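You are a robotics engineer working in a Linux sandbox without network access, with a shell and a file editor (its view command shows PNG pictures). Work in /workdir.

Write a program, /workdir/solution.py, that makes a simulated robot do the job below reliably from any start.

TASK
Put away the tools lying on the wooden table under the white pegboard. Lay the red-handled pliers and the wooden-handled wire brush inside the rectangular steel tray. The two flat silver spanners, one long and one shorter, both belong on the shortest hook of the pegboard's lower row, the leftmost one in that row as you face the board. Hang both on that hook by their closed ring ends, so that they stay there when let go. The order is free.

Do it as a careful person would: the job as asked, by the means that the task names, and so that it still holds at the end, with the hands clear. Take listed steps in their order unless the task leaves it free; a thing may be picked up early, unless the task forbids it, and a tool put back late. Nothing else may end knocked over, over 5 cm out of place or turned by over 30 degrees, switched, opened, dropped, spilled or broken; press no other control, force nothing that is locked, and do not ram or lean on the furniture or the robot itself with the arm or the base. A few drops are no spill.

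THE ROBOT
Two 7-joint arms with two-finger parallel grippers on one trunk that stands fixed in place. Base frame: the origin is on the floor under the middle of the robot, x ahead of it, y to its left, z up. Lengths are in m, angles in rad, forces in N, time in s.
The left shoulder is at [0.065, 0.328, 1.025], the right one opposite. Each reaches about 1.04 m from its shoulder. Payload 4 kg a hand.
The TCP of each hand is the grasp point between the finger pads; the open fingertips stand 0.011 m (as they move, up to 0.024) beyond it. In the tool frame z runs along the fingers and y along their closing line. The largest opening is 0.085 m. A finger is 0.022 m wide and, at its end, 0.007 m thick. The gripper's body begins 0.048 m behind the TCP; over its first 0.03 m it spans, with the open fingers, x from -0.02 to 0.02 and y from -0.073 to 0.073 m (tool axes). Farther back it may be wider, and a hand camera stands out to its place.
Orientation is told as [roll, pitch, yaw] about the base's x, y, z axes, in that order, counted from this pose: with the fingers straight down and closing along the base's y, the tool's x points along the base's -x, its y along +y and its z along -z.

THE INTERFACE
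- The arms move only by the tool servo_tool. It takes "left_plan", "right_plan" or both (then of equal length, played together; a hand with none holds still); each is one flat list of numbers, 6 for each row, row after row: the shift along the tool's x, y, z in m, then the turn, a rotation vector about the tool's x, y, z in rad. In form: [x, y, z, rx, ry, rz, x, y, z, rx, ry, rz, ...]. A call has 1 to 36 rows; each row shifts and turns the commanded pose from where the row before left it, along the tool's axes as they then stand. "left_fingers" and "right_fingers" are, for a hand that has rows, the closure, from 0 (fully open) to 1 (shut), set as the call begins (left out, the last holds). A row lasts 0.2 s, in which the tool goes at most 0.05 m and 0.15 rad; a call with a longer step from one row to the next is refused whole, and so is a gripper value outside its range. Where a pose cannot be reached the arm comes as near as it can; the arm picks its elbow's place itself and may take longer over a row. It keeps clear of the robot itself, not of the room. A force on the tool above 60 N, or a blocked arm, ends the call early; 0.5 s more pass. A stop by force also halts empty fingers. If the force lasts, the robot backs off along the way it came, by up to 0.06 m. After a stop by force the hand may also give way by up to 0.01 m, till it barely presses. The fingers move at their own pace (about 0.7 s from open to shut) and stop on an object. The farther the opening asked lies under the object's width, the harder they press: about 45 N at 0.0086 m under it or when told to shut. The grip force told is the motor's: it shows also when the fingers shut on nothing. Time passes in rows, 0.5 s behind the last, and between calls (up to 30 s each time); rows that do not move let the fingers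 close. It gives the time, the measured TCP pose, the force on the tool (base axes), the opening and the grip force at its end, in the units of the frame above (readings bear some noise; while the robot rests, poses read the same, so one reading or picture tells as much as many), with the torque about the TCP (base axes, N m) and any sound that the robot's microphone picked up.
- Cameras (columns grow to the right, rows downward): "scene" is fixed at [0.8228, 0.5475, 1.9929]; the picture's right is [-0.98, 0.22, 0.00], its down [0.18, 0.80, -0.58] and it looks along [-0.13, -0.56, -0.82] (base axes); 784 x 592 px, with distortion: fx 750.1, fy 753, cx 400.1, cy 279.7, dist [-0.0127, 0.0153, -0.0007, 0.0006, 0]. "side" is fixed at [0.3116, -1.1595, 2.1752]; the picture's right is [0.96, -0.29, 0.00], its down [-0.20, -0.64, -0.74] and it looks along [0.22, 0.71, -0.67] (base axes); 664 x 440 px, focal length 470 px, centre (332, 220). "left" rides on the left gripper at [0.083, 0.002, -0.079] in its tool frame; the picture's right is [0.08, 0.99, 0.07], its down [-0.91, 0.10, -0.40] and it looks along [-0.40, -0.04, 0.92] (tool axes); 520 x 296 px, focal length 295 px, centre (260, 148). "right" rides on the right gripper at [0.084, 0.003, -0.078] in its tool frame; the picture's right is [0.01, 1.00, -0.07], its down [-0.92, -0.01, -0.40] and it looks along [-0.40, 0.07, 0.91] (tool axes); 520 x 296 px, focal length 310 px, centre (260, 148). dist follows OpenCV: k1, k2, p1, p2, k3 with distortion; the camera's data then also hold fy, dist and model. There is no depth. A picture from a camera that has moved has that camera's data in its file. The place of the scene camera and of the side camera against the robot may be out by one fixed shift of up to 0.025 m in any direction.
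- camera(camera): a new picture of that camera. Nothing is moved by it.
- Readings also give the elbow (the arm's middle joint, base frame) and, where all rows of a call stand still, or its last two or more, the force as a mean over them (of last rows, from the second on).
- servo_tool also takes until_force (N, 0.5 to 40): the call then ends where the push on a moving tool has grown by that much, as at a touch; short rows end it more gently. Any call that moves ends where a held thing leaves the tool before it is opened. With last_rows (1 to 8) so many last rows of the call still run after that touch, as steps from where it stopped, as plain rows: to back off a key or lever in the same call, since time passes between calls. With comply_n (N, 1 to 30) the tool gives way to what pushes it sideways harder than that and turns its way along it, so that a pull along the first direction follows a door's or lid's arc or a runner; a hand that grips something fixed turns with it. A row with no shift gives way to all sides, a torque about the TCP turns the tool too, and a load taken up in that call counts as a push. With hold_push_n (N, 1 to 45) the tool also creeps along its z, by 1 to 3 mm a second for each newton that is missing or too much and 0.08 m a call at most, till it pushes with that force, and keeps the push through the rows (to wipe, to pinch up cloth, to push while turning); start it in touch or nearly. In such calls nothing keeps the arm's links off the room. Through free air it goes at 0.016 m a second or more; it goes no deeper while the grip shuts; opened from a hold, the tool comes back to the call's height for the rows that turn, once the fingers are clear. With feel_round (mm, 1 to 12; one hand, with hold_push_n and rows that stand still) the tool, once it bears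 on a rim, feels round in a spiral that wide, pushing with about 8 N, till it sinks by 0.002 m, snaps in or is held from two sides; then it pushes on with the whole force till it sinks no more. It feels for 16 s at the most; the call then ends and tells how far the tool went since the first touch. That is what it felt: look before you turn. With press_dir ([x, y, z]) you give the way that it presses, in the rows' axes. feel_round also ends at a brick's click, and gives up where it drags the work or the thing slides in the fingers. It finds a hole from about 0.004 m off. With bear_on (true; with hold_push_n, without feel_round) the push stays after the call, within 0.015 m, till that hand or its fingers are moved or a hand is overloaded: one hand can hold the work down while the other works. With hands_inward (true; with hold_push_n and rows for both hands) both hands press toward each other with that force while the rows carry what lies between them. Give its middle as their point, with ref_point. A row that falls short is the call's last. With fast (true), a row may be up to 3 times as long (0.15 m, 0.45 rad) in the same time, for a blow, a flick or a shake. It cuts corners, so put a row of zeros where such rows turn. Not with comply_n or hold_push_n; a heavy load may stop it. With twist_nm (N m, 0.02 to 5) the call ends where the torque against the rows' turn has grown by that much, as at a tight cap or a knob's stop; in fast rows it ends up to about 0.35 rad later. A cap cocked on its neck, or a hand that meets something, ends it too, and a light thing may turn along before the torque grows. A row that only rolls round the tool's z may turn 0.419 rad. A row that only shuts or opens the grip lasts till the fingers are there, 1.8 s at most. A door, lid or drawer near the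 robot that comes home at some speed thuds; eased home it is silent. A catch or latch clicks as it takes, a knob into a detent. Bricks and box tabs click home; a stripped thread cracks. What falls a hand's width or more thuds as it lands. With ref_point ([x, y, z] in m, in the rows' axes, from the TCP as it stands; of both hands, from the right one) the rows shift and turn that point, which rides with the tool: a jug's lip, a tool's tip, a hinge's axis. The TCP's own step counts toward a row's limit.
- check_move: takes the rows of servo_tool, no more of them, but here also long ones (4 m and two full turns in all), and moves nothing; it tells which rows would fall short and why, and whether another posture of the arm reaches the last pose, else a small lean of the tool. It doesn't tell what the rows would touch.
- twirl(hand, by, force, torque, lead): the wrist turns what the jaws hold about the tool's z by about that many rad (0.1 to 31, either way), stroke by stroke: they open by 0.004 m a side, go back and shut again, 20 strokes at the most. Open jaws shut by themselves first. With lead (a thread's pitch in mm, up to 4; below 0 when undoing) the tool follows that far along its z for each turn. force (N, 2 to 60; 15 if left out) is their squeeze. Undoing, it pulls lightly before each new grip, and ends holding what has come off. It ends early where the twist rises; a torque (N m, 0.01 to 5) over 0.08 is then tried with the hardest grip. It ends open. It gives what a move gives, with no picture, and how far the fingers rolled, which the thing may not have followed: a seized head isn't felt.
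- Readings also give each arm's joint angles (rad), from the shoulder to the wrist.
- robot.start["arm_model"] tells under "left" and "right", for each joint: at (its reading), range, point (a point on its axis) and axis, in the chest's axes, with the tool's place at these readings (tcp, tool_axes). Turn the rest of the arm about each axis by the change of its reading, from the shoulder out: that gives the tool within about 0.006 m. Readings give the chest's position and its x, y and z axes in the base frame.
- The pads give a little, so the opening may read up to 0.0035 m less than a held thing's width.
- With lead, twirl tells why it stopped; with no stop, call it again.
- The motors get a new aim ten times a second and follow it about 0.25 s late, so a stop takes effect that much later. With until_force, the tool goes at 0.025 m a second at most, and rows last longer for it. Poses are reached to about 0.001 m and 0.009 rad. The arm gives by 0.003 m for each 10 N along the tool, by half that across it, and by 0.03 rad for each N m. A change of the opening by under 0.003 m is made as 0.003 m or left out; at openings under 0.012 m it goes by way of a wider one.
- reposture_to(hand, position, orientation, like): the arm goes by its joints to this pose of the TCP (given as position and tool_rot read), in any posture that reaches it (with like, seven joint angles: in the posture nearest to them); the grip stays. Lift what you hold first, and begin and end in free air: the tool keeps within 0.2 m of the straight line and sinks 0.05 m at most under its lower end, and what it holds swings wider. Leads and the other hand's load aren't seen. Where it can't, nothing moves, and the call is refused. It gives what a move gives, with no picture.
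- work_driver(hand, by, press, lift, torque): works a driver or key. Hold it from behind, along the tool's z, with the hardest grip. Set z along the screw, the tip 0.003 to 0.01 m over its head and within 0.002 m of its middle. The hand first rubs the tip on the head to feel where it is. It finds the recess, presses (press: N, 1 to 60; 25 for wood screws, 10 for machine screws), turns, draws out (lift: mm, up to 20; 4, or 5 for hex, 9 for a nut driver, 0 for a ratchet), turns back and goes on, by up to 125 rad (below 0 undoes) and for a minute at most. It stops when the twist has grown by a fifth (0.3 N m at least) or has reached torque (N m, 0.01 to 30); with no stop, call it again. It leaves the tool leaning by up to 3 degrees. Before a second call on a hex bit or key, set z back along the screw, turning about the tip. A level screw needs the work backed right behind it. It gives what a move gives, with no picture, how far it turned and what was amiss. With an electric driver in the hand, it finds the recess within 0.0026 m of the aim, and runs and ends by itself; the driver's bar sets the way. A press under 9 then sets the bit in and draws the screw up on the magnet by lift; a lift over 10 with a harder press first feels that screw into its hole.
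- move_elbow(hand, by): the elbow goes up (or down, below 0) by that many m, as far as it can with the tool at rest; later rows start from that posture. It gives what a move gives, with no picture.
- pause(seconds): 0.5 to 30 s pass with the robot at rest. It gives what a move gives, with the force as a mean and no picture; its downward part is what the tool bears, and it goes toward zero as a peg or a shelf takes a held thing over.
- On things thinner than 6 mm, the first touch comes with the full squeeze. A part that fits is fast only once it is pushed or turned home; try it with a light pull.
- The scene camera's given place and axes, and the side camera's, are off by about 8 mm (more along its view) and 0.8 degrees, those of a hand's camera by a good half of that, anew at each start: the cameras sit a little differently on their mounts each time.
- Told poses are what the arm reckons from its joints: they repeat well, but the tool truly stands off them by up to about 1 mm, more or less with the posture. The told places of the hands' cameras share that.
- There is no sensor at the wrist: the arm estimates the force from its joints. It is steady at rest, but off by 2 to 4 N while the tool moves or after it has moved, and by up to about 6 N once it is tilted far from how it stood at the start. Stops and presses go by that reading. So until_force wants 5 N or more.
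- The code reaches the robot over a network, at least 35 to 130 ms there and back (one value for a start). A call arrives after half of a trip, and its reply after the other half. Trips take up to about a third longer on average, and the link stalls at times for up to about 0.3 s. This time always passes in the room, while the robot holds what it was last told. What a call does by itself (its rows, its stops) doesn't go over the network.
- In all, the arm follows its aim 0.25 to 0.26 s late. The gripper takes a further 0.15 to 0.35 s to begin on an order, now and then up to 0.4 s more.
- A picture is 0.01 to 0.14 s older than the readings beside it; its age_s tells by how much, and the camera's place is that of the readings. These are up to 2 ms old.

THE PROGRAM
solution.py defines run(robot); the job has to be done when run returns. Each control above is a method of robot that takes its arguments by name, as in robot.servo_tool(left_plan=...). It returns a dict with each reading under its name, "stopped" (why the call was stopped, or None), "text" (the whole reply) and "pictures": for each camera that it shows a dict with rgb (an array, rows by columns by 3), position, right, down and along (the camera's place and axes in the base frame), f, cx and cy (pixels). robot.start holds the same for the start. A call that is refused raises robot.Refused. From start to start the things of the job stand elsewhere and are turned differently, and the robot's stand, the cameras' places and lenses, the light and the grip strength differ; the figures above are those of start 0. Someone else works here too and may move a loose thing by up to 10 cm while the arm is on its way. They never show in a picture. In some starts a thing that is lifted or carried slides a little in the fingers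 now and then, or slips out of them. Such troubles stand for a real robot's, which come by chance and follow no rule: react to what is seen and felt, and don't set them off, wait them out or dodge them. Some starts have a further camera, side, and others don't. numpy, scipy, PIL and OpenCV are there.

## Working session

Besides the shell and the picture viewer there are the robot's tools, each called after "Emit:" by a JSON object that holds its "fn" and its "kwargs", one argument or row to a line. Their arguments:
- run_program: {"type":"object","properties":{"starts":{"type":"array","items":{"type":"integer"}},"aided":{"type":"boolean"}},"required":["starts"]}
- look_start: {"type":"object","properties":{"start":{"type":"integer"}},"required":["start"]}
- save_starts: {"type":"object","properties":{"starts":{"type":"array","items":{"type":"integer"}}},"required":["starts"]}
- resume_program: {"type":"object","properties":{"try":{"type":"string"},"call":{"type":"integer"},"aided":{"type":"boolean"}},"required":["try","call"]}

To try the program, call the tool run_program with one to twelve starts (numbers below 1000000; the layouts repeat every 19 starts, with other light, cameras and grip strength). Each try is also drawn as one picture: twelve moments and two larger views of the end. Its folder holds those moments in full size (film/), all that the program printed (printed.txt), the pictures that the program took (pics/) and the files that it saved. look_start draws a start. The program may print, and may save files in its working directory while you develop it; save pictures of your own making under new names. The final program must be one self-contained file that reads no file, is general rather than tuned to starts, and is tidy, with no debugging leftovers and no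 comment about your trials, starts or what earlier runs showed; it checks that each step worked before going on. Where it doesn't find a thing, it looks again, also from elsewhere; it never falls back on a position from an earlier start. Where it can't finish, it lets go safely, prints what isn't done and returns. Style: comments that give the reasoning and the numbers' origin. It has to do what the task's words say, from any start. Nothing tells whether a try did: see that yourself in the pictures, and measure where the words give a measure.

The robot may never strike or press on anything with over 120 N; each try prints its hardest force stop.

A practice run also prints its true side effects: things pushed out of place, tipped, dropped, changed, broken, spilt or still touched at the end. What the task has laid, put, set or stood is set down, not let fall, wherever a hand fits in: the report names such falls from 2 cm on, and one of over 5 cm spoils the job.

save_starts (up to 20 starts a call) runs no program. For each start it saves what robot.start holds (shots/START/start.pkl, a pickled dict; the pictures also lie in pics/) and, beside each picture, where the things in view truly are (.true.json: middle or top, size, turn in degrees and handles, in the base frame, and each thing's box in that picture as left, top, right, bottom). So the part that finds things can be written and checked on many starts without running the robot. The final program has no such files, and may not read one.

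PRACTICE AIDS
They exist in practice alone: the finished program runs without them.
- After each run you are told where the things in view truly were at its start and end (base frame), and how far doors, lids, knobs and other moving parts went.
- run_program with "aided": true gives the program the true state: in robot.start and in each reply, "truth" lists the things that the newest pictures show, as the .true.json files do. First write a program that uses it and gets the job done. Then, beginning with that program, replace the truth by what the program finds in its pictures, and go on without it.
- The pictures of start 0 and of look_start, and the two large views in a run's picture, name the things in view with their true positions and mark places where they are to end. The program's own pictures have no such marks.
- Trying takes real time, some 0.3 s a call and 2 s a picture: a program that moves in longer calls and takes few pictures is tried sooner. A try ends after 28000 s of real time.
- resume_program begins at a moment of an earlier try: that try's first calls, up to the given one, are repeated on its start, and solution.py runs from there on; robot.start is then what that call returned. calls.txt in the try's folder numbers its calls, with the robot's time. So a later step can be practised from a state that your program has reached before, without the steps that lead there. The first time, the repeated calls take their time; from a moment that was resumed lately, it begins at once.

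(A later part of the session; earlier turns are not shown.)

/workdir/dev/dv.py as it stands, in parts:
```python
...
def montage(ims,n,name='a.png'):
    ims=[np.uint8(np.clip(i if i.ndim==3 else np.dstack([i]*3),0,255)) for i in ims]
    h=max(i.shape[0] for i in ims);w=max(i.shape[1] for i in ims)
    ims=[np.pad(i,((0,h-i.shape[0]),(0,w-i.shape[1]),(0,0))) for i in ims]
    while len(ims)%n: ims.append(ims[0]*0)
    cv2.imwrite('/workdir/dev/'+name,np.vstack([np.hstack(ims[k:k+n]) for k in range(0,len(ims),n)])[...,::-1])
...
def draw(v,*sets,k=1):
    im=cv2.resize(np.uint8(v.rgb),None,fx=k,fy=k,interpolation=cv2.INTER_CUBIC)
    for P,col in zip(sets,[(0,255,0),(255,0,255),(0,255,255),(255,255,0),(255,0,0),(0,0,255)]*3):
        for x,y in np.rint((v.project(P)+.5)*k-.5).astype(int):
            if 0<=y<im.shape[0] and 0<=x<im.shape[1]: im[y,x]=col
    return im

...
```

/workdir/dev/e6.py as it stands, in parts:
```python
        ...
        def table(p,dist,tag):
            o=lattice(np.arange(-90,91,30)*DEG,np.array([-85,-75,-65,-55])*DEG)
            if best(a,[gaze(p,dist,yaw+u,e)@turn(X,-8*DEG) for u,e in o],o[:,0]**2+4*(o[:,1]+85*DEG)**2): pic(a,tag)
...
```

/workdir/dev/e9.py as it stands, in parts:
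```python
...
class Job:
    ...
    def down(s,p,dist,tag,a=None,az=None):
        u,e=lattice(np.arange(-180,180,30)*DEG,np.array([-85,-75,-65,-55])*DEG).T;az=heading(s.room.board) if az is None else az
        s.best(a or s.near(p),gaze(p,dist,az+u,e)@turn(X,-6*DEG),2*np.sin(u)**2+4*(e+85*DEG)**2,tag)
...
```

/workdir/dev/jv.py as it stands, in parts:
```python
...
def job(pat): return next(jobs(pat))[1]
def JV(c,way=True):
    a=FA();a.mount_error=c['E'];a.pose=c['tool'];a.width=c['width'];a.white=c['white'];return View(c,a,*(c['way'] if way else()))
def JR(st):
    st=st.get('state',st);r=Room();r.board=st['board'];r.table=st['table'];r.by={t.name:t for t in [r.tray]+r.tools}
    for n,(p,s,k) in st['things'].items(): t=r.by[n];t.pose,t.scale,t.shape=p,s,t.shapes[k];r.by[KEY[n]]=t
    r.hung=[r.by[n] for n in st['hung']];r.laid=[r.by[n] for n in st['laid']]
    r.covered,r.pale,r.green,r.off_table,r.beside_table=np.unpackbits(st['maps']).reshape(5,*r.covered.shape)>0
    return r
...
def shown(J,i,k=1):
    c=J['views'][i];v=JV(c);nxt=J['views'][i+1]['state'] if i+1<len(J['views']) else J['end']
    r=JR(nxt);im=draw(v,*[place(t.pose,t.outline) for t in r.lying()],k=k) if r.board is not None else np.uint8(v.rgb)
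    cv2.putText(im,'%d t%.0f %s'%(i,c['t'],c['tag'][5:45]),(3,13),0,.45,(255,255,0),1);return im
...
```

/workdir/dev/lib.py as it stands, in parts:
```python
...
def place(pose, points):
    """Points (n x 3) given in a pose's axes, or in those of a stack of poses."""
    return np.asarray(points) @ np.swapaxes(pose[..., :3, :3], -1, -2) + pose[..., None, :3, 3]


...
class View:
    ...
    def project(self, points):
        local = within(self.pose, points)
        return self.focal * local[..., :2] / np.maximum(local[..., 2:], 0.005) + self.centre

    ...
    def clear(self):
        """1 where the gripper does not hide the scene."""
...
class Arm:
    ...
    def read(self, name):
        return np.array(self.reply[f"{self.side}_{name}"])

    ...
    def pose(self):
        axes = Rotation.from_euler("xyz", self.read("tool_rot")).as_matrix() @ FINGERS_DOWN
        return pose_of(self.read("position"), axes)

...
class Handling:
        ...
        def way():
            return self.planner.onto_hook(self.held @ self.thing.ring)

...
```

Emit:
{"fn": "run_program", "kwargs": {
  "starts": [18,20,22,24,26,28,29,30,32,33],
  "aided": true
}}

```text
start 18: the program ran to its end; ended at 3177 s after 871 calls; force stops 0; side effects: pliers was dropped, not set down; spanner was dropped, not set down; wire brush was dropped, not set down; spanner was dropped, not set down; pliers was let fall 14 cm into its place; picture: runs/028_start18/film.png
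truly, at the start (base frame, m): pliers middle [0.514, -0.12, 0.761], turned -2.0 degrees; sample tray middle [0.615, -0.321, 0.776], turned -173.0 degrees; wire brush middle [0.735, 0.036, 0.773], turned 108.0 degrees; spanner middle [0.568, 0.101, 0.759], turned 91.0 degrees; bottom left pegboard hook top [1.0, 0.409, 1.415], turned -86.0 degrees; spanner middle [0.675, -0.061, 0.758], turned 106.0 degrees; intake form middle [0.557, 0.387, 0.754], its own corners [[0.442, 0.445, 0.754], [0.464, 0.299, 0.753], [0.671, 0.329, 0.753], [0.65, 0.476, 0.754]], 100% lying open
truly, at the end (base frame, m): pliers middle [0.632, -0.255, 0.765], turned 7.0 degrees; sample tray middle [0.615, -0.32, 0.776], turned -173.0 degrees; wire brush middle [0.621, -0.369, 0.777], turned 173.0 degrees; spanner middle [0.611, 0.426, 0.819], turned 179.0 degrees; bottom left pegboard hook top [1.0, 0.409, 1.415], turned -86.0 degrees; spanner middle [1.012, 0.398, 1.313], turned -161.0 degrees; paint brush middle [1.028, 0.233, 1.513], turned -176.0 degrees
27 <Not put away: pliers, long spanner.>

start 20: the program ran to its end; ended at 1718 s after 595 calls; force stops 0; side effects: spanner on the floor; pliers was dropped, not set down; wire brush was dropped, not set down; spanner was dropped, not set down; spanner was dropped, not set down; pliers was let fall 19 cm into its place; picture: runs/028_start20/film.png
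truly, at the start (base frame, m): pliers middle [0.703, -0.184, 0.773], turned 26.0 degrees; sample tray middle [0.928, -0.356, 0.788], turned 78.0 degrees; wire brush middle [0.791, 0.027, 0.785], turned 129.0 degrees; spanner middle [0.563, -0.033, 0.771], turned -60.0 degrees; bottom left pegboard hook top [0.783, 0.508, 1.427], turned -51.0 degrees; spanner middle [0.699, 0.002, 0.77], turned 126.0 degrees; intake form middle [0.429, 0.24, 0.766], its own corners [[0.302, 0.223, 0.766], [0.403, 0.114, 0.766], [0.557, 0.257, 0.766], [0.456, 0.365, 0.766]], 100% lying open
truly, at the end (base frame, m): pliers middle [0.959, -0.386, 0.777], turned 41.0 degrees; sample tray middle [0.928, -0.357, 0.788], turned 78.0 degrees; wire brush middle [0.935, -0.332, 0.789], turned 33.0 degrees; spanner middle [0.671, -0.658, 0.011], turned 124.0 degrees; bottom left pegboard hook top [0.783, 0.508, 1.427], turned -51.0 degrees; spanner middle [0.816, 0.354, 0.77], turned -164.0 degrees; paint brush middle [0.905, 0.379, 1.525], turned -141.0 degrees
14 <Not put away: long spanner, short spanner.>

start 22: the program ran to its end; ended at 1594 s after 679 calls; force stops 0; side effects: spanner was dropped, not set down; pliers was dropped, not set down; spanner was dropped, not set down; wire brush was dropped, not set down; picture: runs/028_start22/film.png
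truly, at the start (base frame, m): pliers middle [0.473, 0.026, 0.762], turned -63.0 degrees; sample tray middle [0.68, -0.464, 0.777], turned -119.0 degrees; wire brush middle [0.763, -0.06, 0.775], turned 91.0 degrees; spanner middle [0.602, 0.02, 0.76], turned 94.0 degrees; bottom left pegboard hook top [1.006, 0.306, 1.417], turned -85.0 degrees; spanner middle [0.679, 0.033, 0.759], turned -79.0 degrees; intake form middle [0.563, 0.282, 0.755], its own corners [[0.448, 0.339, 0.755], [0.47, 0.193, 0.755], [0.678, 0.224, 0.755], [0.656, 0.371, 0.755]], 100% lying open
truly, at the end (base frame, m): pliers middle [0.655, -0.411, 0.766], turned 46.0 degrees; sample tray middle [0.68, -0.464, 0.777], turned -119.0 degrees; wire brush middle [0.72, -0.482, 0.779], turned 46.0 degrees; spanner middle [0.705, 0.282, 0.829], turned -176.0 degrees; bottom left pegboard hook top [1.006, 0.306, 1.417], turned -85.0 degrees; spanner middle [1.019, 0.295, 1.314], turned -164.0 degrees; paint brush middle [1.035, 0.13, 1.515], turned -175.0 degrees
17 <Not put away: long spanner.>

start 24: the program ran to its end; ended at 2629 s after 946 calls; force stops 0; side effects: pliers was dropped, not set down; wire brush was dropped, not set down; spanner was dropped, not set down; spanner was dropped, not set down; pliers was let fall 15 cm into its place; wire brush was let fall 11 cm into its place; picture: runs/028_start24/film.png
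truly, at the start (base frame, m): pliers middle [0.68, 0.048, 0.765], turned -63.0 degrees; sample tray middle [0.931, -0.13, 0.78], turned -175.0 degrees; wire brush middle [0.795, 0.234, 0.778], turned -41.0 degrees; spanner middle [0.59, 0.291, 0.763], turned -137.0 degrees; bottom left pegboard hook top [0.752, 0.723, 1.42], turned -47.0 degrees; spanner middle [0.706, 0.168, 0.762], turned -62.0 degrees; intake form middle [0.42, 0.428, 0.758], its own corners [[0.295, 0.402, 0.758], [0.403, 0.301, 0.758], [0.546, 0.455, 0.758], [0.437, 0.556, 0.758]], 100% lying open
truly, at the end (base frame, m): pliers middle [0.871, -0.071, 0.769], turned -168.0 degrees; sample tray middle [0.932, -0.128, 0.78], turned -175.0 degrees; wire brush middle [0.929, -0.178, 0.782], turned 170.0 degrees; spanner middle [0.568, 0.535, 0.823], turned -133.0 degrees; bottom left pegboard hook top [0.752, 0.723, 1.42], turned -47.0 degrees; spanner middle [0.771, 0.723, 1.317], turned -113.0 degrees; paint brush middle [0.884, 0.603, 1.518], turned -137.0 degrees
28 <Not put away: pliers, long spanner.>

start 26: the program ran to its end; ended at 3493 s after 1445 calls; force stops 0; side effects: chip beaker was pushed out of place; pliers was dropped, not set down; spanner was dropped, not set down; wire brush was dropped, not set down; spanner was dropped, not set down; pliers was let fall 15 cm into its place; picture: runs/028_start26/film.png
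truly, at the start (base frame, m): pliers middle [0.518, -0.191, 0.776], turned 32.0 degrees; sample tray middle [0.589, -0.538, 0.79], turned -86.0 degrees; wire brush middle [0.74, -0.083, 0.788], turned 65.0 degrees; spanner middle [0.5, 0.001, 0.774], turned -88.0 degrees; bottom left pegboard hook top [1.02, 0.274, 1.43], turned -87.0 degrees; spanner middle [0.624, -0.032, 0.773], turned 109.0 degrees; intake form middle [0.577, 0.259, 0.768], its own corners [[0.463, 0.319, 0.769], [0.482, 0.173, 0.768], [0.69, 0.199, 0.768], [0.671, 0.346, 0.768]], 100% lying open
truly, at the end (base frame, m): pliers middle [0.57, -0.329, 0.776], turned 0.0 degrees; sample tray middle [0.589, -0.539, 0.79], turned -86.0 degrees; wire brush middle [0.637, -0.528, 0.792], turned 108.0 degrees; spanner middle [0.847, -0.083, 0.774], turned -179.0 degrees; bottom left pegboard hook top [1.02, 0.274, 1.43], turned -87.0 degrees; spanner middle [0.866, -0.01, 0.773], turned 154.0 degrees; paint brush middle [1.045, 0.097, 1.528], turned -177.0 degrees
47 <Not put away: pliers, long spanner, short spanner.>

start 28: the program ran to its end; ended at 1808 s after 857 calls; force stops 0; side effects: wire brush was dropped, not set down; spanner was dropped, not set down; spanner was dropped, not set down; picture: runs/028_start28/film.png
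truly, at the start (base frame, m): pliers middle [0.543, -0.107, 0.775], turned -98.0 degrees; sample tray middle [0.685, -0.336, 0.79], turned -104.0 degrees; wire brush middle [0.751, -0.039, 0.788], turned 84.0 degrees; spanner middle [0.517, 0.159, 0.773], turned -88.0 degrees; bottom left pegboard hook top [0.994, 0.436, 1.43], turned -83.0 degrees; spanner middle [0.658, 0.038, 0.772], turned 103.0 degrees; intake form middle [0.552, 0.395, 0.768], its own corners [[0.435, 0.447, 0.768], [0.463, 0.302, 0.768], [0.669, 0.342, 0.768], [0.641, 0.487, 0.768]], 100% lying open
truly, at the end (base frame, m): pliers middle [0.634, -0.355, 0.779], turned -105.0 degrees; sample tray middle [0.685, -0.336, 0.79], turned -104.0 degrees; wire brush middle [0.728, -0.344, 0.792], turned 91.0 degrees; spanner middle [0.718, 0.253, 0.834], turned -129.0 degrees; bottom left pegboard hook top [0.994, 0.436, 1.43], turned -83.0 degrees; spanner middle [1.01, 0.428, 1.327], turned 171.0 degrees; paint brush middle [1.03, 0.261, 1.528], turned -173.0 degrees
24 <Not put away: long spanner.>

start 29: the program ran to its end; ended at 842 s after 414 calls; force stops 0; side effects: spanner was dropped, not set down; wire brush was dropped, not set down; pliers was dropped, not set down; picture: runs/028_start29/film.png
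truly, at the start (base frame, m): pliers middle [0.62, -0.108, 0.77], turned 112.0 degrees; sample tray middle [0.928, -0.269, 0.785], turned 129.0 degrees; wire brush middle [0.76, 0.112, 0.782], turned 119.0 degrees; spanner middle [0.594, 0.057, 0.768], turned 127.0 degrees; bottom left pegboard hook top [0.78, 0.579, 1.424], turned -52.0 degrees; spanner middle [0.659, 0.09, 0.767], turned 112.0 degrees; intake form middle [0.424, 0.314, 0.763], its own corners [[0.296, 0.299, 0.763], [0.395, 0.189, 0.763], [0.551, 0.33, 0.763], [0.452, 0.44, 0.763]], 100% lying open
truly, at the end (base frame, m): pliers middle [0.941, -0.315, 0.774], turned 167.0 degrees; sample tray middle [0.928, -0.269, 0.785], turned 129.0 degrees; wire brush middle [0.954, -0.245, 0.786], turned 151.0 degrees; spanner middle [0.783, 0.593, 1.298], turned -130.0 degrees; bottom left pegboard hook top [0.78, 0.579, 1.424], turned -52.0 degrees; spanner middle [0.784, 0.566, 1.322], turned -121.0 degrees; paint brush middle [0.901, 0.448, 1.522], turned -142.0 degrees
6 <All four tools are put away.>

start 30: the program ran to its end; ended at 2377 s after 983 calls; force stops 0; side effects: ore was pushed out of place; sieve a was pushed out of place; pliers was dropped, not set down; spanner was dropped, not set down; wire brush was dropped, not set down; spanner was dropped, not set down; picture: runs/028_start30/film.png
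truly, at the start (base frame, m): pliers middle [0.304, -0.433, 0.773], turned 60.0 degrees; sample tray middle [0.14, -0.837, 0.788], turned -117.0 degrees; wire brush middle [0.512, -0.591, 0.785], turned 51.0 degrees; spanner middle [0.406, -0.45, 0.771], turned 53.0 degrees; bottom left pegboard hook top [0.933, -0.536, 1.427], turned -131.0 degrees; spanner middle [0.44, -0.517, 0.77], turned 46.0 degrees; jaw crusher hopper lid middle [0.505, 0.639, 0.935], turned to -0.0 degrees (shut 0.0, open 100.0); intake form middle [0.606, -0.237, 0.766], its own corners [[0.566, -0.115, 0.766], [0.477, -0.234, 0.765], [0.645, -0.36, 0.765], [0.734, -0.241, 0.765]], 100% lying open
truly, at the end (base frame, m): pliers middle [0.111, -0.802, 0.777], turned 61.0 degrees; sample tray middle [0.14, -0.837, 0.788], turned -117.0 degrees; wire brush middle [0.179, -0.864, 0.789], turned -132.0 degrees; spanner middle [0.646, -0.429, 0.771], turned 114.0 degrees; bottom left pegboard hook top [0.933, -0.536, 1.427], turned -131.0 degrees; spanner middle [0.934, -0.552, 1.324], turned 151.0 degrees; paint brush middle [0.828, -0.68, 1.525], turned 139.0 degrees
truly, parts that move: jaw crusher hopper lid turns from 0 (shut) to 100 (open) degrees: -0 at the start, -0 to -0 on the way, -0 at the end
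26 <Not put away: long spanner.>

start 32: the program ran to its end; ended at 1194 s after 511 calls; force stops 0; side effects: none; picture: runs/028_start32/film.png
truly, at the start (base frame, m): pliers middle [0.479, -0.085, 0.767], turned -100.0 degrees; sample tray middle [0.607, -0.451, 0.782], turned -97.0 degrees; wire brush middle [0.712, -0.094, 0.779], turned 83.0 degrees; spanner middle [0.538, -0.035, 0.765], turned 92.0 degrees; bottom left pegboard hook top [1.009, 0.288, 1.421], turned -89.0 degrees; spanner middle [0.65, -0.144, 0.764], turned 96.0 degrees; intake form middle [0.566, 0.294, 0.76], its own corners [[0.455, 0.359, 0.76], [0.467, 0.212, 0.76], [0.676, 0.229, 0.76], [0.664, 0.376, 0.76]], 100% lying open
truly, at the end (base frame, m): pliers middle [0.581, -0.411, 0.771], turned -89.0 degrees; sample tray middle [0.607, -0.453, 0.782], turned -97.0 degrees; wire brush middle [0.657, -0.46, 0.783], turned -112.0 degrees; spanner middle [1.018, 0.298, 1.295], turned -166.0 degrees; bottom left pegboard hook top [1.009, 0.288, 1.421], turned -89.0 degrees; spanner middle [1.001, 0.276, 1.32], turned -166.0 degrees; paint brush middle [1.026, 0.11, 1.519], turned -179.0 degrees
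9 <All four tools are put away.>

start 33: the program ran to its end; ended at 1145 s after 513 calls; force stops 0; side effects: wire brush was dropped, not set down; spanner was dropped, not set down; pliers was dropped, not set down; picture: runs/028_start33/film.png
truly, at the start (base frame, m): pliers middle [0.489, -0.277, 0.759], turned 97.0 degrees; sample tray middle [0.635, -0.586, 0.774], turned -159.0 degrees; wire brush middle [0.689, -0.339, 0.772], turned -9.0 degrees; spanner middle [0.564, -0.087, 0.757], turned 80.0 degrees; bottom left pegboard hook top [1.022, 0.216, 1.414], turned -84.0 degrees; spanner middle [0.668, -0.128, 0.756], turned 107.0 degrees
truly, at the end (base frame, m): pliers middle [0.656, -0.546, 0.763], turned 12.0 degrees; sample tray middle [0.635, -0.586, 0.774], turned -159.0 degrees; wire brush middle [0.653, -0.626, 0.776], turned -166.0 degrees; spanner middle [0.88, 0.228, 0.857], turned -176.0 degrees; bottom left pegboard hook top [1.022, 0.216, 1.414], turned -84.0 degrees; spanner middle [1.038, 0.205, 1.311], turned -157.0 degrees; paint brush middle [1.054, 0.04, 1.512], turned -174.0 degrees
9 <Not put away: long spanner.>
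```

```bash
cd /workdir/dev; cp lib.py ../solution.py; cat > nt.py <<'E'
import sys,re,glob
for p in sys.argv[1:]:
  for f in sorted(glob.glob(f'/workdir/runs/{p}/notes.txt')):
    s=open(f).read();print('==',f.split('/')[-2]);s=s[s.index('\n')+1:]
    for a,b in [('<the [a-z ]* slipped from the fingers.>','SLIP'),('<the [a-z ]* is no longer where it was.>','MOVED'),('<a finger came down[^>]*>','FINGER'),("<the fingers didn't close[^>]*>",'CLOSE'),("<The [a-z ]* isn't to be seen on the table.>",'UNSEEN'),('<something is in the way[^>]*>','INWAY'),("<the [a-z ']* ring isn't[^>]*>",'NORING'),('wire brush','B'),('pliers','P'),('long spanner','L'),('short spanner','S'),(r'ring ([\d.]+) \[[^]]*\]',r'r\1'),(r'tray [\d./]+ ',''),(r'\b0\.','.'),(' +',' '),(r'\[ ','['),('bear 6 True -?\d+','ok')]: s=re.sub(a,b,s)
    print(s.strip())
E
python nt.py 028_start18 028_start20 028_start22 028_start33
```

```text
== 028_start18
B @163 .85 layL33(4) .85/1 .84/0 z-1.5 w30.0 .79/2 DROP h0.21 SLIP 
B @216 wide 3d .85 [15 2] r-9 .98 layR0(1) 1.00/3 .93/1 z3.0 z3.6 w30.4 .54/5 STOP@277 SLIP 
B @280 wide 3d .89 [13 0] r-1 .98 layR0(1) 1.00/3 .85/0 z1.1 w29.5 .39/1 dz-3 
P @345 .94 layR0(0) .87/2 .79/2 z0.5 w49.2 .73/2 put back DROP h0.17 MOVED 
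P @400 wide 3d .51 [4 -14] r4 .53 layR18(43) 
L @503 .67 hangL50(1) .72/5 .72/2 z0.2 w22.8 .72/6 STOP@547 SLIP 
L @550 wide 3d .66 [1 0] r0 .65 hangL50(1) .73/6 .72/3 z0.1 w22.8 .73/6 DROP h0.39 SLIP 
L @657 wide 3d .44 [6 4] r1 .60 hangL42(2) .78/7 .62/1 z0.1 w22.3 .63/1 DROP h0.67 SLIP 
L @773 wide hung 0/0 all UNSEEN 
S @853 .70 hangL50(1) .65/3 .64/1 z0.1 w17.5 .61/4 STOP@927 SLIP 
S @932 wide 3d .73 [-1 -1] r-1 .70 hangL50(1) .64/2 .64/1 z0.1 w17.5 .61/2 DROP h0.52 SLIP 
S @1043 wide 3d .57 [-2 -1] r-4 .64 hangL42(2) .70/4 .68/1 z0.1 w17.5 .66/7 REFUSED r0.50 r0.36 ok hung 28/0 hung 28/0 
P @1252 3d .51 [-1 9] r-4 .53 layR0(43) .57/1 INWAY 
P @1325 3d .59 [0 8] r1 .61 layR18(43) .40/3 INWAY 
P @1400 3d .55 [0 6] r-1 .53 layR18(43) .40/3 INWAY 
P @1506 3d .50 [-1 7] r4 .50 layR0(44) .51/3 INWAY 
P @1604 3d .47 [1 6] r-3 .45 layL45(46) .26/3 MOVED 
P @1735 3d .50 [1 10] r1 .56 layR18(43) .38/3 INWAY 
P @1848 3d .46 [0 8] r0 .52 layR0(44) .50/4 INWAY 
P @1948 3d .56 [-1 7] r3 .59 layR-22(46) .49/10 INWAY 
L @2069 wide hung 27/0 all UNSEEN hung 28/0 
P @2227 3d .50 [-1 8] r-4 .54 layR0(43) .59/2 INWAY 
P @2303 3d .57 [-1 8] r-2 .53 layR0(43) .57/2 INWAY 
P @2408 3d .54 [-2 8] r4 .57 layR0(43) .58/1 INWAY 
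P @2511 3d .44 [10 -10] r-4 .51 layR18(44) .41/9 INWAY 
P @2616 3d .53 [1 8] r-2 .47 layR0(45) .66/2 INWAY 
P @2715 3d .51 [0 8] r-1 .54 layR0(44) .52/2 INWAY 
P @2818 3d .55 [-1 8] r1 .60 layR18(43) .40/3 INWAY 
P @2921 3d .47 [10 -7] r-6 .57 layR0(43) .56/7 INWAY 
L @3021 wide hung 29/0 all UNSEEN hung 28/0 <Not put away: P, L.>
== 028_start20
B @186 .79 layL18(17) .77/1 .79/1 z0.5 w30.1 .74/2 DROP h0.19 SLIP 
B @233 wide 3d .73 [4 0] r-6 .78 layL-22(17) .61/4 .42/6 z-.2 w30.1 .36/2 DROP h0.25 SLIP 
B @299 wide 3d .76 [4 0] r-1 .83 layR45(22) 
P @314 .90 layR45(7) .89/2 .03/2 MOVED 
P @360 .78 shutR0(0) .73/1 .71/2 notouch 
P @396 .92 layR45(7) .88/1 .82/1 z0.4 w48.4 .78/1 DROP h0.23 SLIP 
P @446 wide 3d .40 [3 7] r4 .49 layR45(7) .37/8 .32/4 z4.1 z4.1 w48.1 .33/1 dz-3 
L @572 .63 layR0(8) .59/1 .54/1 z0.3 w22.9 .70/3 DROP h0.03 SLIP 
L @614 wide 3d .58 [-1 -1] r1 .60 layR0(8) .60/1 .59/0 z-.2 w23.2 .69/2 DROP h0.17 SLIP 
L @677 wide hung 0/0 all 3d .46 [-1 5] r2 .42 hangL50(2) .55/5 .56/2 z-.1 w22.3 .52/2 DROP h0.39 SLIP 
L @842 wide hung 0/0 all UNSEEN 
S @911 .63 hangL50(1) .69/3 .71/1 z0.0 w17.6 .72/0 DROP h0.76 SLIP 
S @1004 wide hung 0/0 all UNSEEN hung 0/0 
B @1133 3d .72 [5 0] r0 .77 layR45(18) .84/4 .75/1 z0.0 w20.9 .91/1 dz2 
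L @1214 wide hung 0/0 all UNSEEN 
S @1296 wide hung 0/0 all UNSEEN hung 0/0 
L @1469 wide hung 0/0 all UNSEEN 
S @1542 wide hung 0/0 all UNSEEN hung 0/0 <Not put away: L, S.>
== 028_start22
B @156 .91 layR45(5) .94/1 .86/1 z-1.4 w30.1 .88/1 DROP h0.21 SLIP 
B @225 wide 3d .82 [4 8] r-13 .84 layR0(1) .35/4 .25/3 MOVED 
B @262 3d .81 [5 7] r-14 .83 layR0(1) .35/5 .25/3 MOVED 
B @298 3d .79 [3 7] r-13 .84 layR0(1) .34/4 .25/3 MOVED 
B @336 3d .80 [2 6] r-12 .84 layR0(1) .34/5 .24/3 MOVED 
B @372 3d .80 [2 6] r-13 .83 layR0(1) .34/4 .24/3 MOVED 
B @409 3d .80 [2 5] r-13 .85 layR0(1) .34/4 .24/3 MOVED 
B @446 3d .78 [2 6] r-12 .84 layR0(1) .34/5 .24/3 MOVED 
P @484 .90 layR-22(2) .85/3 .81/5 z-.1 w47.7 .78/5 DROP h0.18 SLIP 
P @555 wide 3d .81 [14 -5] r6 .77 layR-22(44) 
L @572 .59 hangL50(1) .57/3 .58/0 z-.3 w22.9 .54/1 DROP h0.62 SLIP 
L @641 wide hung 0/0 all UNSEEN 
S @698 wide hung 0/0 all 3d .41 [-1 -2] r8 .41 layL0(8) .52/2 .75/2 z0.3 w17.7 .80/2 DROP h0.17 SLIP 
S @875 wide 3d .69 [1 0] r2 .71 hangL50(1) .77/1 .83/0 z-.0 w17.7 .83/1 r0.52 r0.43 ok hung 32/0 hung 29/0 
B @1010 3d .80 [-1 -4] r-12 .86 layR18(2) .81/8 .89/1 z2.5 z1.3 w30.1 .74/3 DROP h0.05 DROP h0.20 SLIP 
B @1075 wide 3d .84 [18 -1] r-14 .89 layR0(15) .89/3 .84/0 z2.4 z2.5 w20.8 .51/2 STOP@1129 SLIP 
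B @1133 wide 3d .85 [21 -1] r-13 .91 layR33(5) .93/1 .91/1 z-.1 w30.7 .69/2 dz1 
P @1207 3d .87 [-4 3] r4 .91 layR0(1) .90/3 .84/3 z-.2 w48.4 .88/1 DROP h0.17 SLIP 
P @1264 wide 3d .88 [-3 3] r4 .91 layR0(0) .92/1 .86/0 z-.1 w49.3 .76/0 dz4 
L @1346 wide hung 32/0 all UNSEEN hung 32/0 
L @1480 wide hung 31/0 all UNSEEN hung 32/0 <Not put away: L.>
== 028_start33
B @158 .84 layR0(1) .86/6 .78/1 z1.0 w29.5 .53/3 DROP h0.19 SLIP 
B @217 wide 3d .79 [-9 42] r4 .81 layR0(1) .32/4 .52/1 notouch w30.1 .57/1 DROP h0.22 SLIP 
B @268 wide 3d .81 [10 7] r4 .83 layR0(1) .72/2 .31/6 z-2.0 w30.1 .59/1 dz7 
P @340 .88 layR0(0) .94/1 .91/0 z-1.0 w49.1 .82/2 DROP h0.17 SLIP 
P @375 wide 3d .83 [-9 15] r1 .79 shutR0(0) .71/4 .60/2 notouch 
P @425 3d .82 [-5 14] r-4 .86 layR0(0) .93/1 .88/1 z-.5 w48.8 .78/2 DROP h0.18 SLIP 
P @481 wide 3d .87 [-3 4] r0 .90 shutR0(0) .91/1 .86/1 notouch 
P @529 3d .91 [-3 4] r-4 .94 layR0(0) .95/1 .93/1 z2.1 z-.2 w48.8 .89/2 STOP@568 SLIP 
P @572 wide 3d .92 [-4 4] r-4 .94 layR0(0) .95/1 .91/1 z-.3 w48.8 .89/2 dz4 
L @641 .79 hangL46(4) .79/5 .78/2 z-.3 w22.9 .72/4 r0.56 r0.43 DROP h0.67 SLIP 
L @713 wide hung 0/0 all UNSEEN 
S @768 .72 hangL42(2) .75/4 .77/1 z-.0 w17.6 .74/1 r0.54 r0.43 ok hung 28/0 hung 27/0 
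L @916 wide hung 28/0 all UNSEEN hung 28/0 
L @1026 wide hung 28/0 all UNSEEN hung 28/0 <Not put away: L.>/workdir/dev/nt.py:5: SyntaxWarning: invalid escape sequence '\d'
  for a,b in [('<the [a-z ]* slipped from the fingers.>','SLIP'),('<the [a-z ]* is no longer where it was.>','MOVED'),('<a finger came down[^>]*>','FINGER'),("<the fingers didn't close[^>]*>",'CLOSE'),("<The [a-z ]* isn't to be seen on the table.>",'UNSEEN'),('<something is in the way[^>]*>','INWAY'),("<the [a-z ']* ring isn't[^>]*>",'NORING'),('wire brush','B'),('pliers','P'),('long spanner','L'),('short spanner','S'),(r'ring ([\d.]+) \[[^]]*\]',r'r\1'),(r'tray [\d./]+ ',''),(r'\b0\.','.'),(' +',' '),(r'\[ ','['),('bear 6 True -?\d+','ok')]: s=re.sub(a,b,s)
```

```bash
cd /workdir/dev; sed -i "s/('bear 6/(r'bear 6/" nt.py; python nt.py 028_start24 028_start26 028_start28 028_start30 | sed -E 's/ \.[0-9]+\/[0-9]+//g; s/hung [0-9/]+ ?//g' | awk '{k=$1 $NF; if(k==p){n++; if(n>1) next} else n=0; p=k; print}' | cut -c1-130
```

```text
== 028_start24
B @167 .85 layL18(9) z1.8 w30.0 DROP h0.19 SLIP 
B @218 wide 3d .74 [-3 3] r-3 .71 layL18(18) z5.1 z5.0 FINGER 
B @284 3d .74 [4 -1] r-4 .65 layR45(12) z6.0 z6.2 w19.5 DROP h0.19 SLIP 
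B @384 3d .87 [1 -3] r-7 .84 layR45(3) z-2.6 w30.0 dz-4 
P @451 .91 layL0(11) z-.1 w48.8 dz0 
P @510 .92 layR33(3) z-3.8 w48.8 DROP h0.18 SLIP 
P @565 wide 3d .87 [-1 3] r4 .91 layR33(3) z0.1 w48.5 DROP h0.18 SLIP 
P @648 wide 3d .64 [3 9] r0 .66 layR33(46) 
L @692 .68 hangL50(2) z0.1 w22.4 DROP h0.37 SLIP 
L @748 wide 3d .66 [-1 -1] r1 .67 hangL50(2) z0.0 w22.4 r0.57 DROP h0.65 SLIP 
L @812 wide all UNSEEN 
S @864 .69 layL0(7) z0.1 w18.2 DROP h0.17 SLIP 
S @946 wide 3d .71 [1 0] r4 .73 layL0(7) z0.3 w18.2 DROP h0.17 SLIP 
S @1022 wide 3d .67 [0 0] r4 .67 hangL42(3) z-.1 w17.2 r0.42 r0.39 ok 
P @1211 3d .65 [3 9] r1 .66 layR33(46) z29.4 z29.7 FINGER 
P @1269 3d .63 [4 8] r-3 .64 layR33(46) z26.0 z26.5 FINGER 
P @1582 3d .65 [2 9] r1 .65 layR33(45) INWAY 
P @1632 3d .66 [3 8] r1 .65 layR33(45) INWAY 
P @1676 3d .64 [3 9] r1 .66 layR33(45) z30.1 z30.1 FINGER 
L @1752 wide all UNSEEN 
P @1891 3d .65 [3 9] r1 .66 layR33(45) z34.3 z34.7 FINGER 
P @1953 3d .62 [2 8] r0 .65 layR33(46) z34.7 z35.2 FINGER 
P @2246 3d .64 [2 8] r0 .66 layR33(45) INWAY 
P @2305 3d .59 [5 1] r-5 .49 layR33(45) INWAY 
P @2396 3d .63 [4 5] r-3 .64 layR33(45) z35.3 z35.7 FINGER 
L @2485 wide all UNSEEN <Not put away: P, L.>
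== 028_start26
B @167 .86 layR18(1) MOVED 
B @218 .86 layR18(2) z1.9 w30.0 DROP h0.16 SLIP 
B @260 wide 3d .82 [3 -1] r-10 .86 layR0(1) z5.3 z5.3 FINGER 
B @306 3d .79 [3 0] r-12 .80 layR0(2) z5.1 z4.7 w30.0 DROP h0.19 SLIP 
B @354 wide 3d .78 [3 -1] r-13 .79 layR0(1) z-.1 w29.7 dz2 
P @427 .90 layR0(1) z-.4 w49.1 DROP h0.17 SLIP 
P @468 wide 3d .83 [-2 6] r-4 .84 shutR0(43) 
L @496 .66 layR0(10) z0.1 w22.7 DROP h0.17 SLIP 
L @564 wide 3d .63 [-1 6] r3 .60 hangL46(7) z-.5 w22.4 STOP@622 SLIP 
L @811 wide all UNSEEN 
S @863 .66 hangL46(2) z-.0 w17.5 STOP@935 SLIP 
S @940 wide 3d .71 [0 0] r-1 .66 hangL46(2) z-.1 w17.5 DROP h0.52 SLIP 
S @1036 wide 3d .43 [4 0] r-3 .48 hangL46(45) 
P @1112 3d .82 [-3 7] r-4 .84 shutR0(43) z38.5 z38.6 FINGER 
P @1170 3d .82 [-3 5] r2 .84 shutR18(43) z37.0 z37.0 FINGER 
L @1492 3d .41 [2 3] r0 .49 hangL50(3) MOVED 
L @1550 3d .38 [3 5] r0 wide all UNSEEN 
S @1655 3d .45 [4 0] r-2 .51 hangL46(45) INWAY 
S @1738 3d .45 [2 0] r-2 .55 hangL46(45) <the left hand doesn't get to the S.> 
S @1806 3d .38 [0 0] r-2 wide 3d .40 [2 -1] r-2 .41 hangL46(45) INWAY 
S @1956 3d .48 [13 -5] r0 .39 hangL42(45) INWAY 
P @2370 3d .82 [-1 7] r-4 .84 shutR0(43) z37.8 z37.7 FINGER 
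P @2424 3d .84 [-2 6] r1 .84 shutR18(43) z36.6 z37.1 FINGER 
L @2776 3d .37 [2 5] r3 wide all UNSEEN 
S @2877 3d .42 [6 -3] r-1 .47 hangL46(45) INWAY 
S @2957 3d .39 [1 -1] r-1 .46 hangL46(45) INWAY 
S @3392 3d .43 [3 -2] r0 .50 hangL46(45) INWAY <Not put away: P, L, S.>
== 028_start28
B @159 .87 layR33(2) z-1.8 w30.1 DROP h0.19 SLIP 
B @225 wide 3d .82 [26 4] r-12 .83 layR18(1) notouch w30.4 dz3 
P @287 .88 layR0(0) z-.1 w48.8 DROP h0.03 dz7 
L @338 .70 hangL50(2) z0.8 w22.9 DROP h0.03 SLIP 
L @385 wide 3d .70 [-1 0] r1 .69 hangL50(2) z-.0 w22.9 DROP h0.25 SLIP 
L @427 wide all UNSEEN 
S @489 .72 hangL42(3) z0.2 w17.3 DROP h0.50 SLIP 
S @572 wide 3d .63 [0 1] r-2 .63 hangL50(2) z0.1 w17.6 MOVED 
S @630 3d .57 [0 0] r-2 .43 hangL50(2) z0.3 w17.6 MOVED 
L @954 wide all UNSEEN 
S @1053 3d .65 [0 1] r-2 .65 hangL50(2) z0.3 w17.6 MOVED 
S @1125 3d .65 [0 1] r-1 .64 hangL50(2) z0.4 w17.6 MOVED 
L @1492 wide all UNSEEN 
S @1564 3d .64 [-1 1] r-3 .64 hangL50(2) z0.1 w17.6 MOVED 
S @1643 3d .64 [0 1] r-1 .64 hangL50(2) z0.2 w17.6 MOVED 
S @1686 3d .64 [0 1] r-1 .64 hangL50(2) z0.4 w17.6 r0.53 r0.42 ok <Not put away: L.>
== 028_start30
B @192 .86 layR0(1) z-.3 w29.5 STOP@233 SLIP 
B @236 wide 3d .80 [5 -2] r-12 .87 layR0(1) z-.0 w29.5 DROP h0.19 SLIP 
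B @331 wide 3d .76 [4 0] r-4 .79 layR0(1) z0.0 w29.5 dz5 
P @400 .88 layR-22(2) z-.2 w48.9 STOP@438 DROP h0.15 SLIP 
P @447 wide 3d .88 [-3 4] r-2 .89 layR-22(2) z-.2 w48.9 DROP h0.18 SLIP 
P @582 wide 3d .64 [5 2] r6 .69 layR0(33) 
L @645 wide all UNSEEN 
S @731 .67 hangR46(44) 
P @804 3d .63 [3 11] r11 .67 layR18(17) z0.6 w48.4 STOP@853 SLIP 
P @861 wide 3d .48 [2 4] r-5 .54 shutR0(4) z3.7 z3.6 
P @966 3d .58 [4 0] r-4 .62 layR0(1) z3.5 z3.5 w48.0 dz-2 
L @1029 wide 3d .64 [1 3] r3 .66 hangR50(2) z0.2 w22.4 DROP h0.42 SLIP 
L @1100 wide 3d .40 [0 -1] r3 .38 hangR50(44) INWAY 
L @1151 3d .40 [1 2] r1 .42 hangR50(44) INWAY 
S @1554 .67 hangR46(1) z-.0 w17.6 DROP h0.36 SLIP 
S @1593 wide 3d .61 [8 1] r4 .62 hangR42(1) z0.0 w17.2 DROP h0.32 SLIP 
S @1648 wide 3d .66 [1 0] r1 .63 hangR46(1) z0.1 w17.6 r0.53 r0.41 ok 
L @1782 3d .47 [1 0] r1 .46 hangR50(44) INWAY 
L @1820 3d .44 [2 1] r2 .43 hangR50(44) INWAY 
L @2278 3d .50 [3 0] r1 .54 hangR50(45) INWAY <Not put away: L.>
```

```bash
cd /workdir/dev; cat > t46.py <<'E'
from jv import *
ims=[]
for s,t0,P in ((18,773,[.611,.426,.819]),(20,1004,[.816,.354,.77]),(22,641,[.705,.282,.829]),(24,2000,[.568,.535,.823]),(28,1400,[.718,.253,.834]),(33,713,[.88,.228,.857]),(30,2000,[.646,-.429,.771]),(26,3000,[.85,-.04,.773]),(18,1252,[.632,-.255,.765])):
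    J=job(f'028_start{s}');b=[]
    for i,c in enumerate(J['views']):
        if c['t']>t0:
            v=JV(c);p=v.project(np.array([P]))[0];b.append((np.linalg.norm(p-[260,120])+100*abs(np.linalg.norm(v.pose[:3,3]-P)-.35),i))
    im=shown(J,min(b)[1]);cv2.putText(im,str(s),(3,290),0,.6,(0,255,255));ims.append(im)
montage(ims,3)
E
python t46.py
```

```text
(no output)
```

View /workdir/dev/a.png

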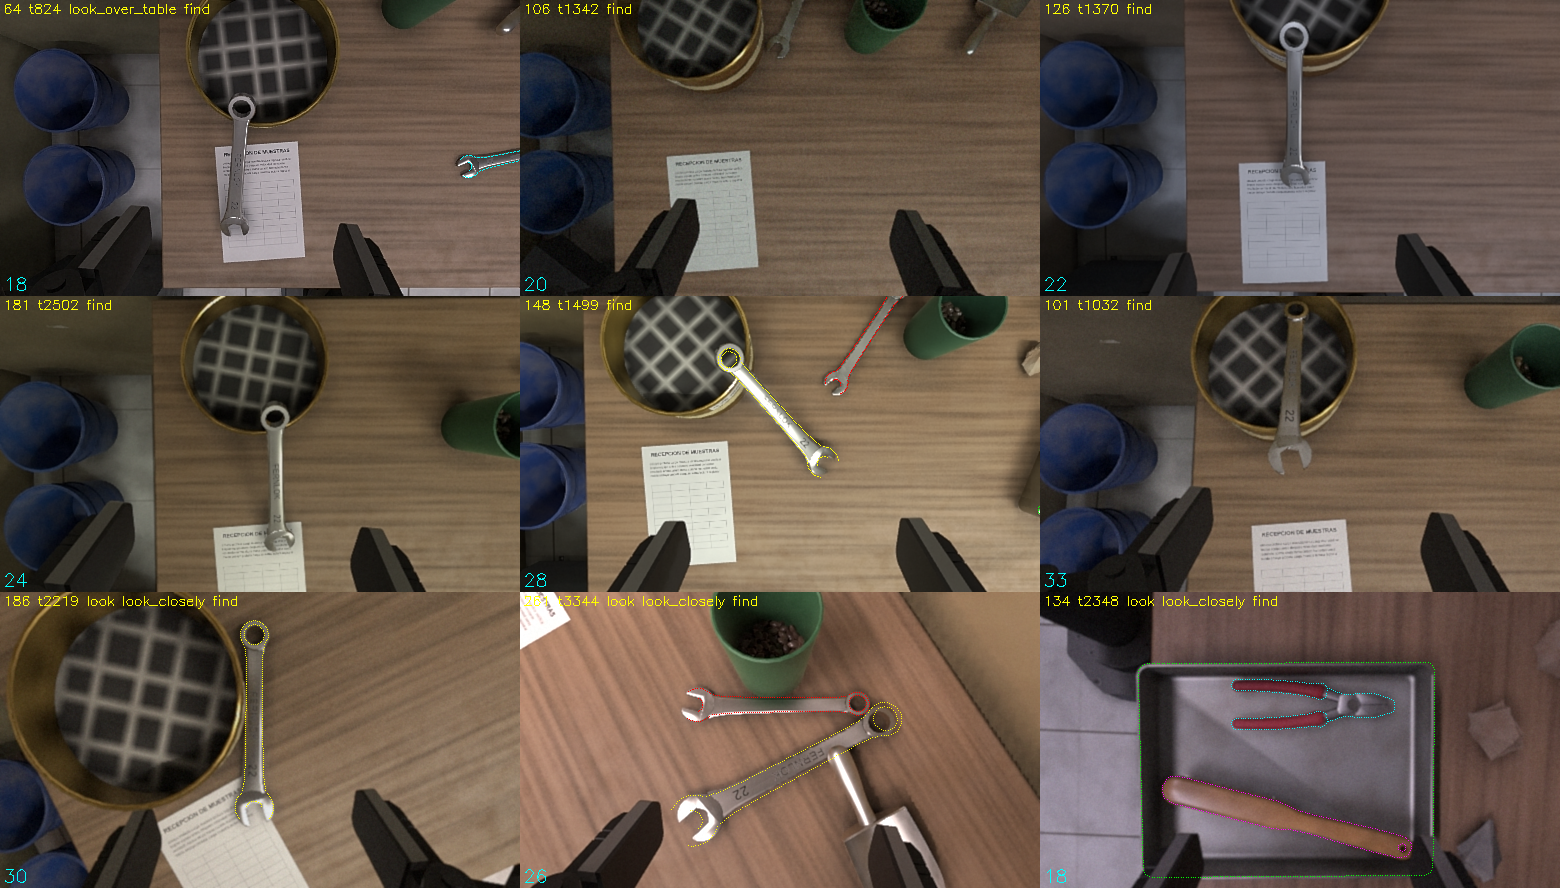

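```bash
cd /workdir/dev; grep -o "tray [0-9./]* put back" ../runs/028_*/notes.txt; grep -oh "tray [0-9.]*/[0-9]*" ../runs/02[678]_*/notes.txt | sort | head -8 | tr '\n' ' '; cat > t47.py <<'E'
from jv import *
J=job('028_start18');ims=[shown(J,i) for i,c in enumerate(J['views']) if 'check_tray' in c['tag']]
for i,c in enumerate(J['views']):
    if 'check_tray' in c['tag']: r=JR(c);v=JV(c);ims.append(draw(v,place(r.tray.pose,r.tray.outline))*(0.4+0.6*v.clear[...,None]))
ims=ims[2:]
J=job('028_start28');ims+=[shown(J,i) for i,c in enumerate(J['views']) if 'pick_up' in c['tag'] and 572<c['t']<630]
montage(ims,3)
E
python t47.py
```

```text
../runs/028_start18/notes.txt:tray 0.85/51 put back
tray 0.24/2 tray 0.38/0 tray 0.40/3 tray 0.42/0 tray 0.42/1 tray 0.43/4 tray 0.45/2 tray 0.48/2 
```

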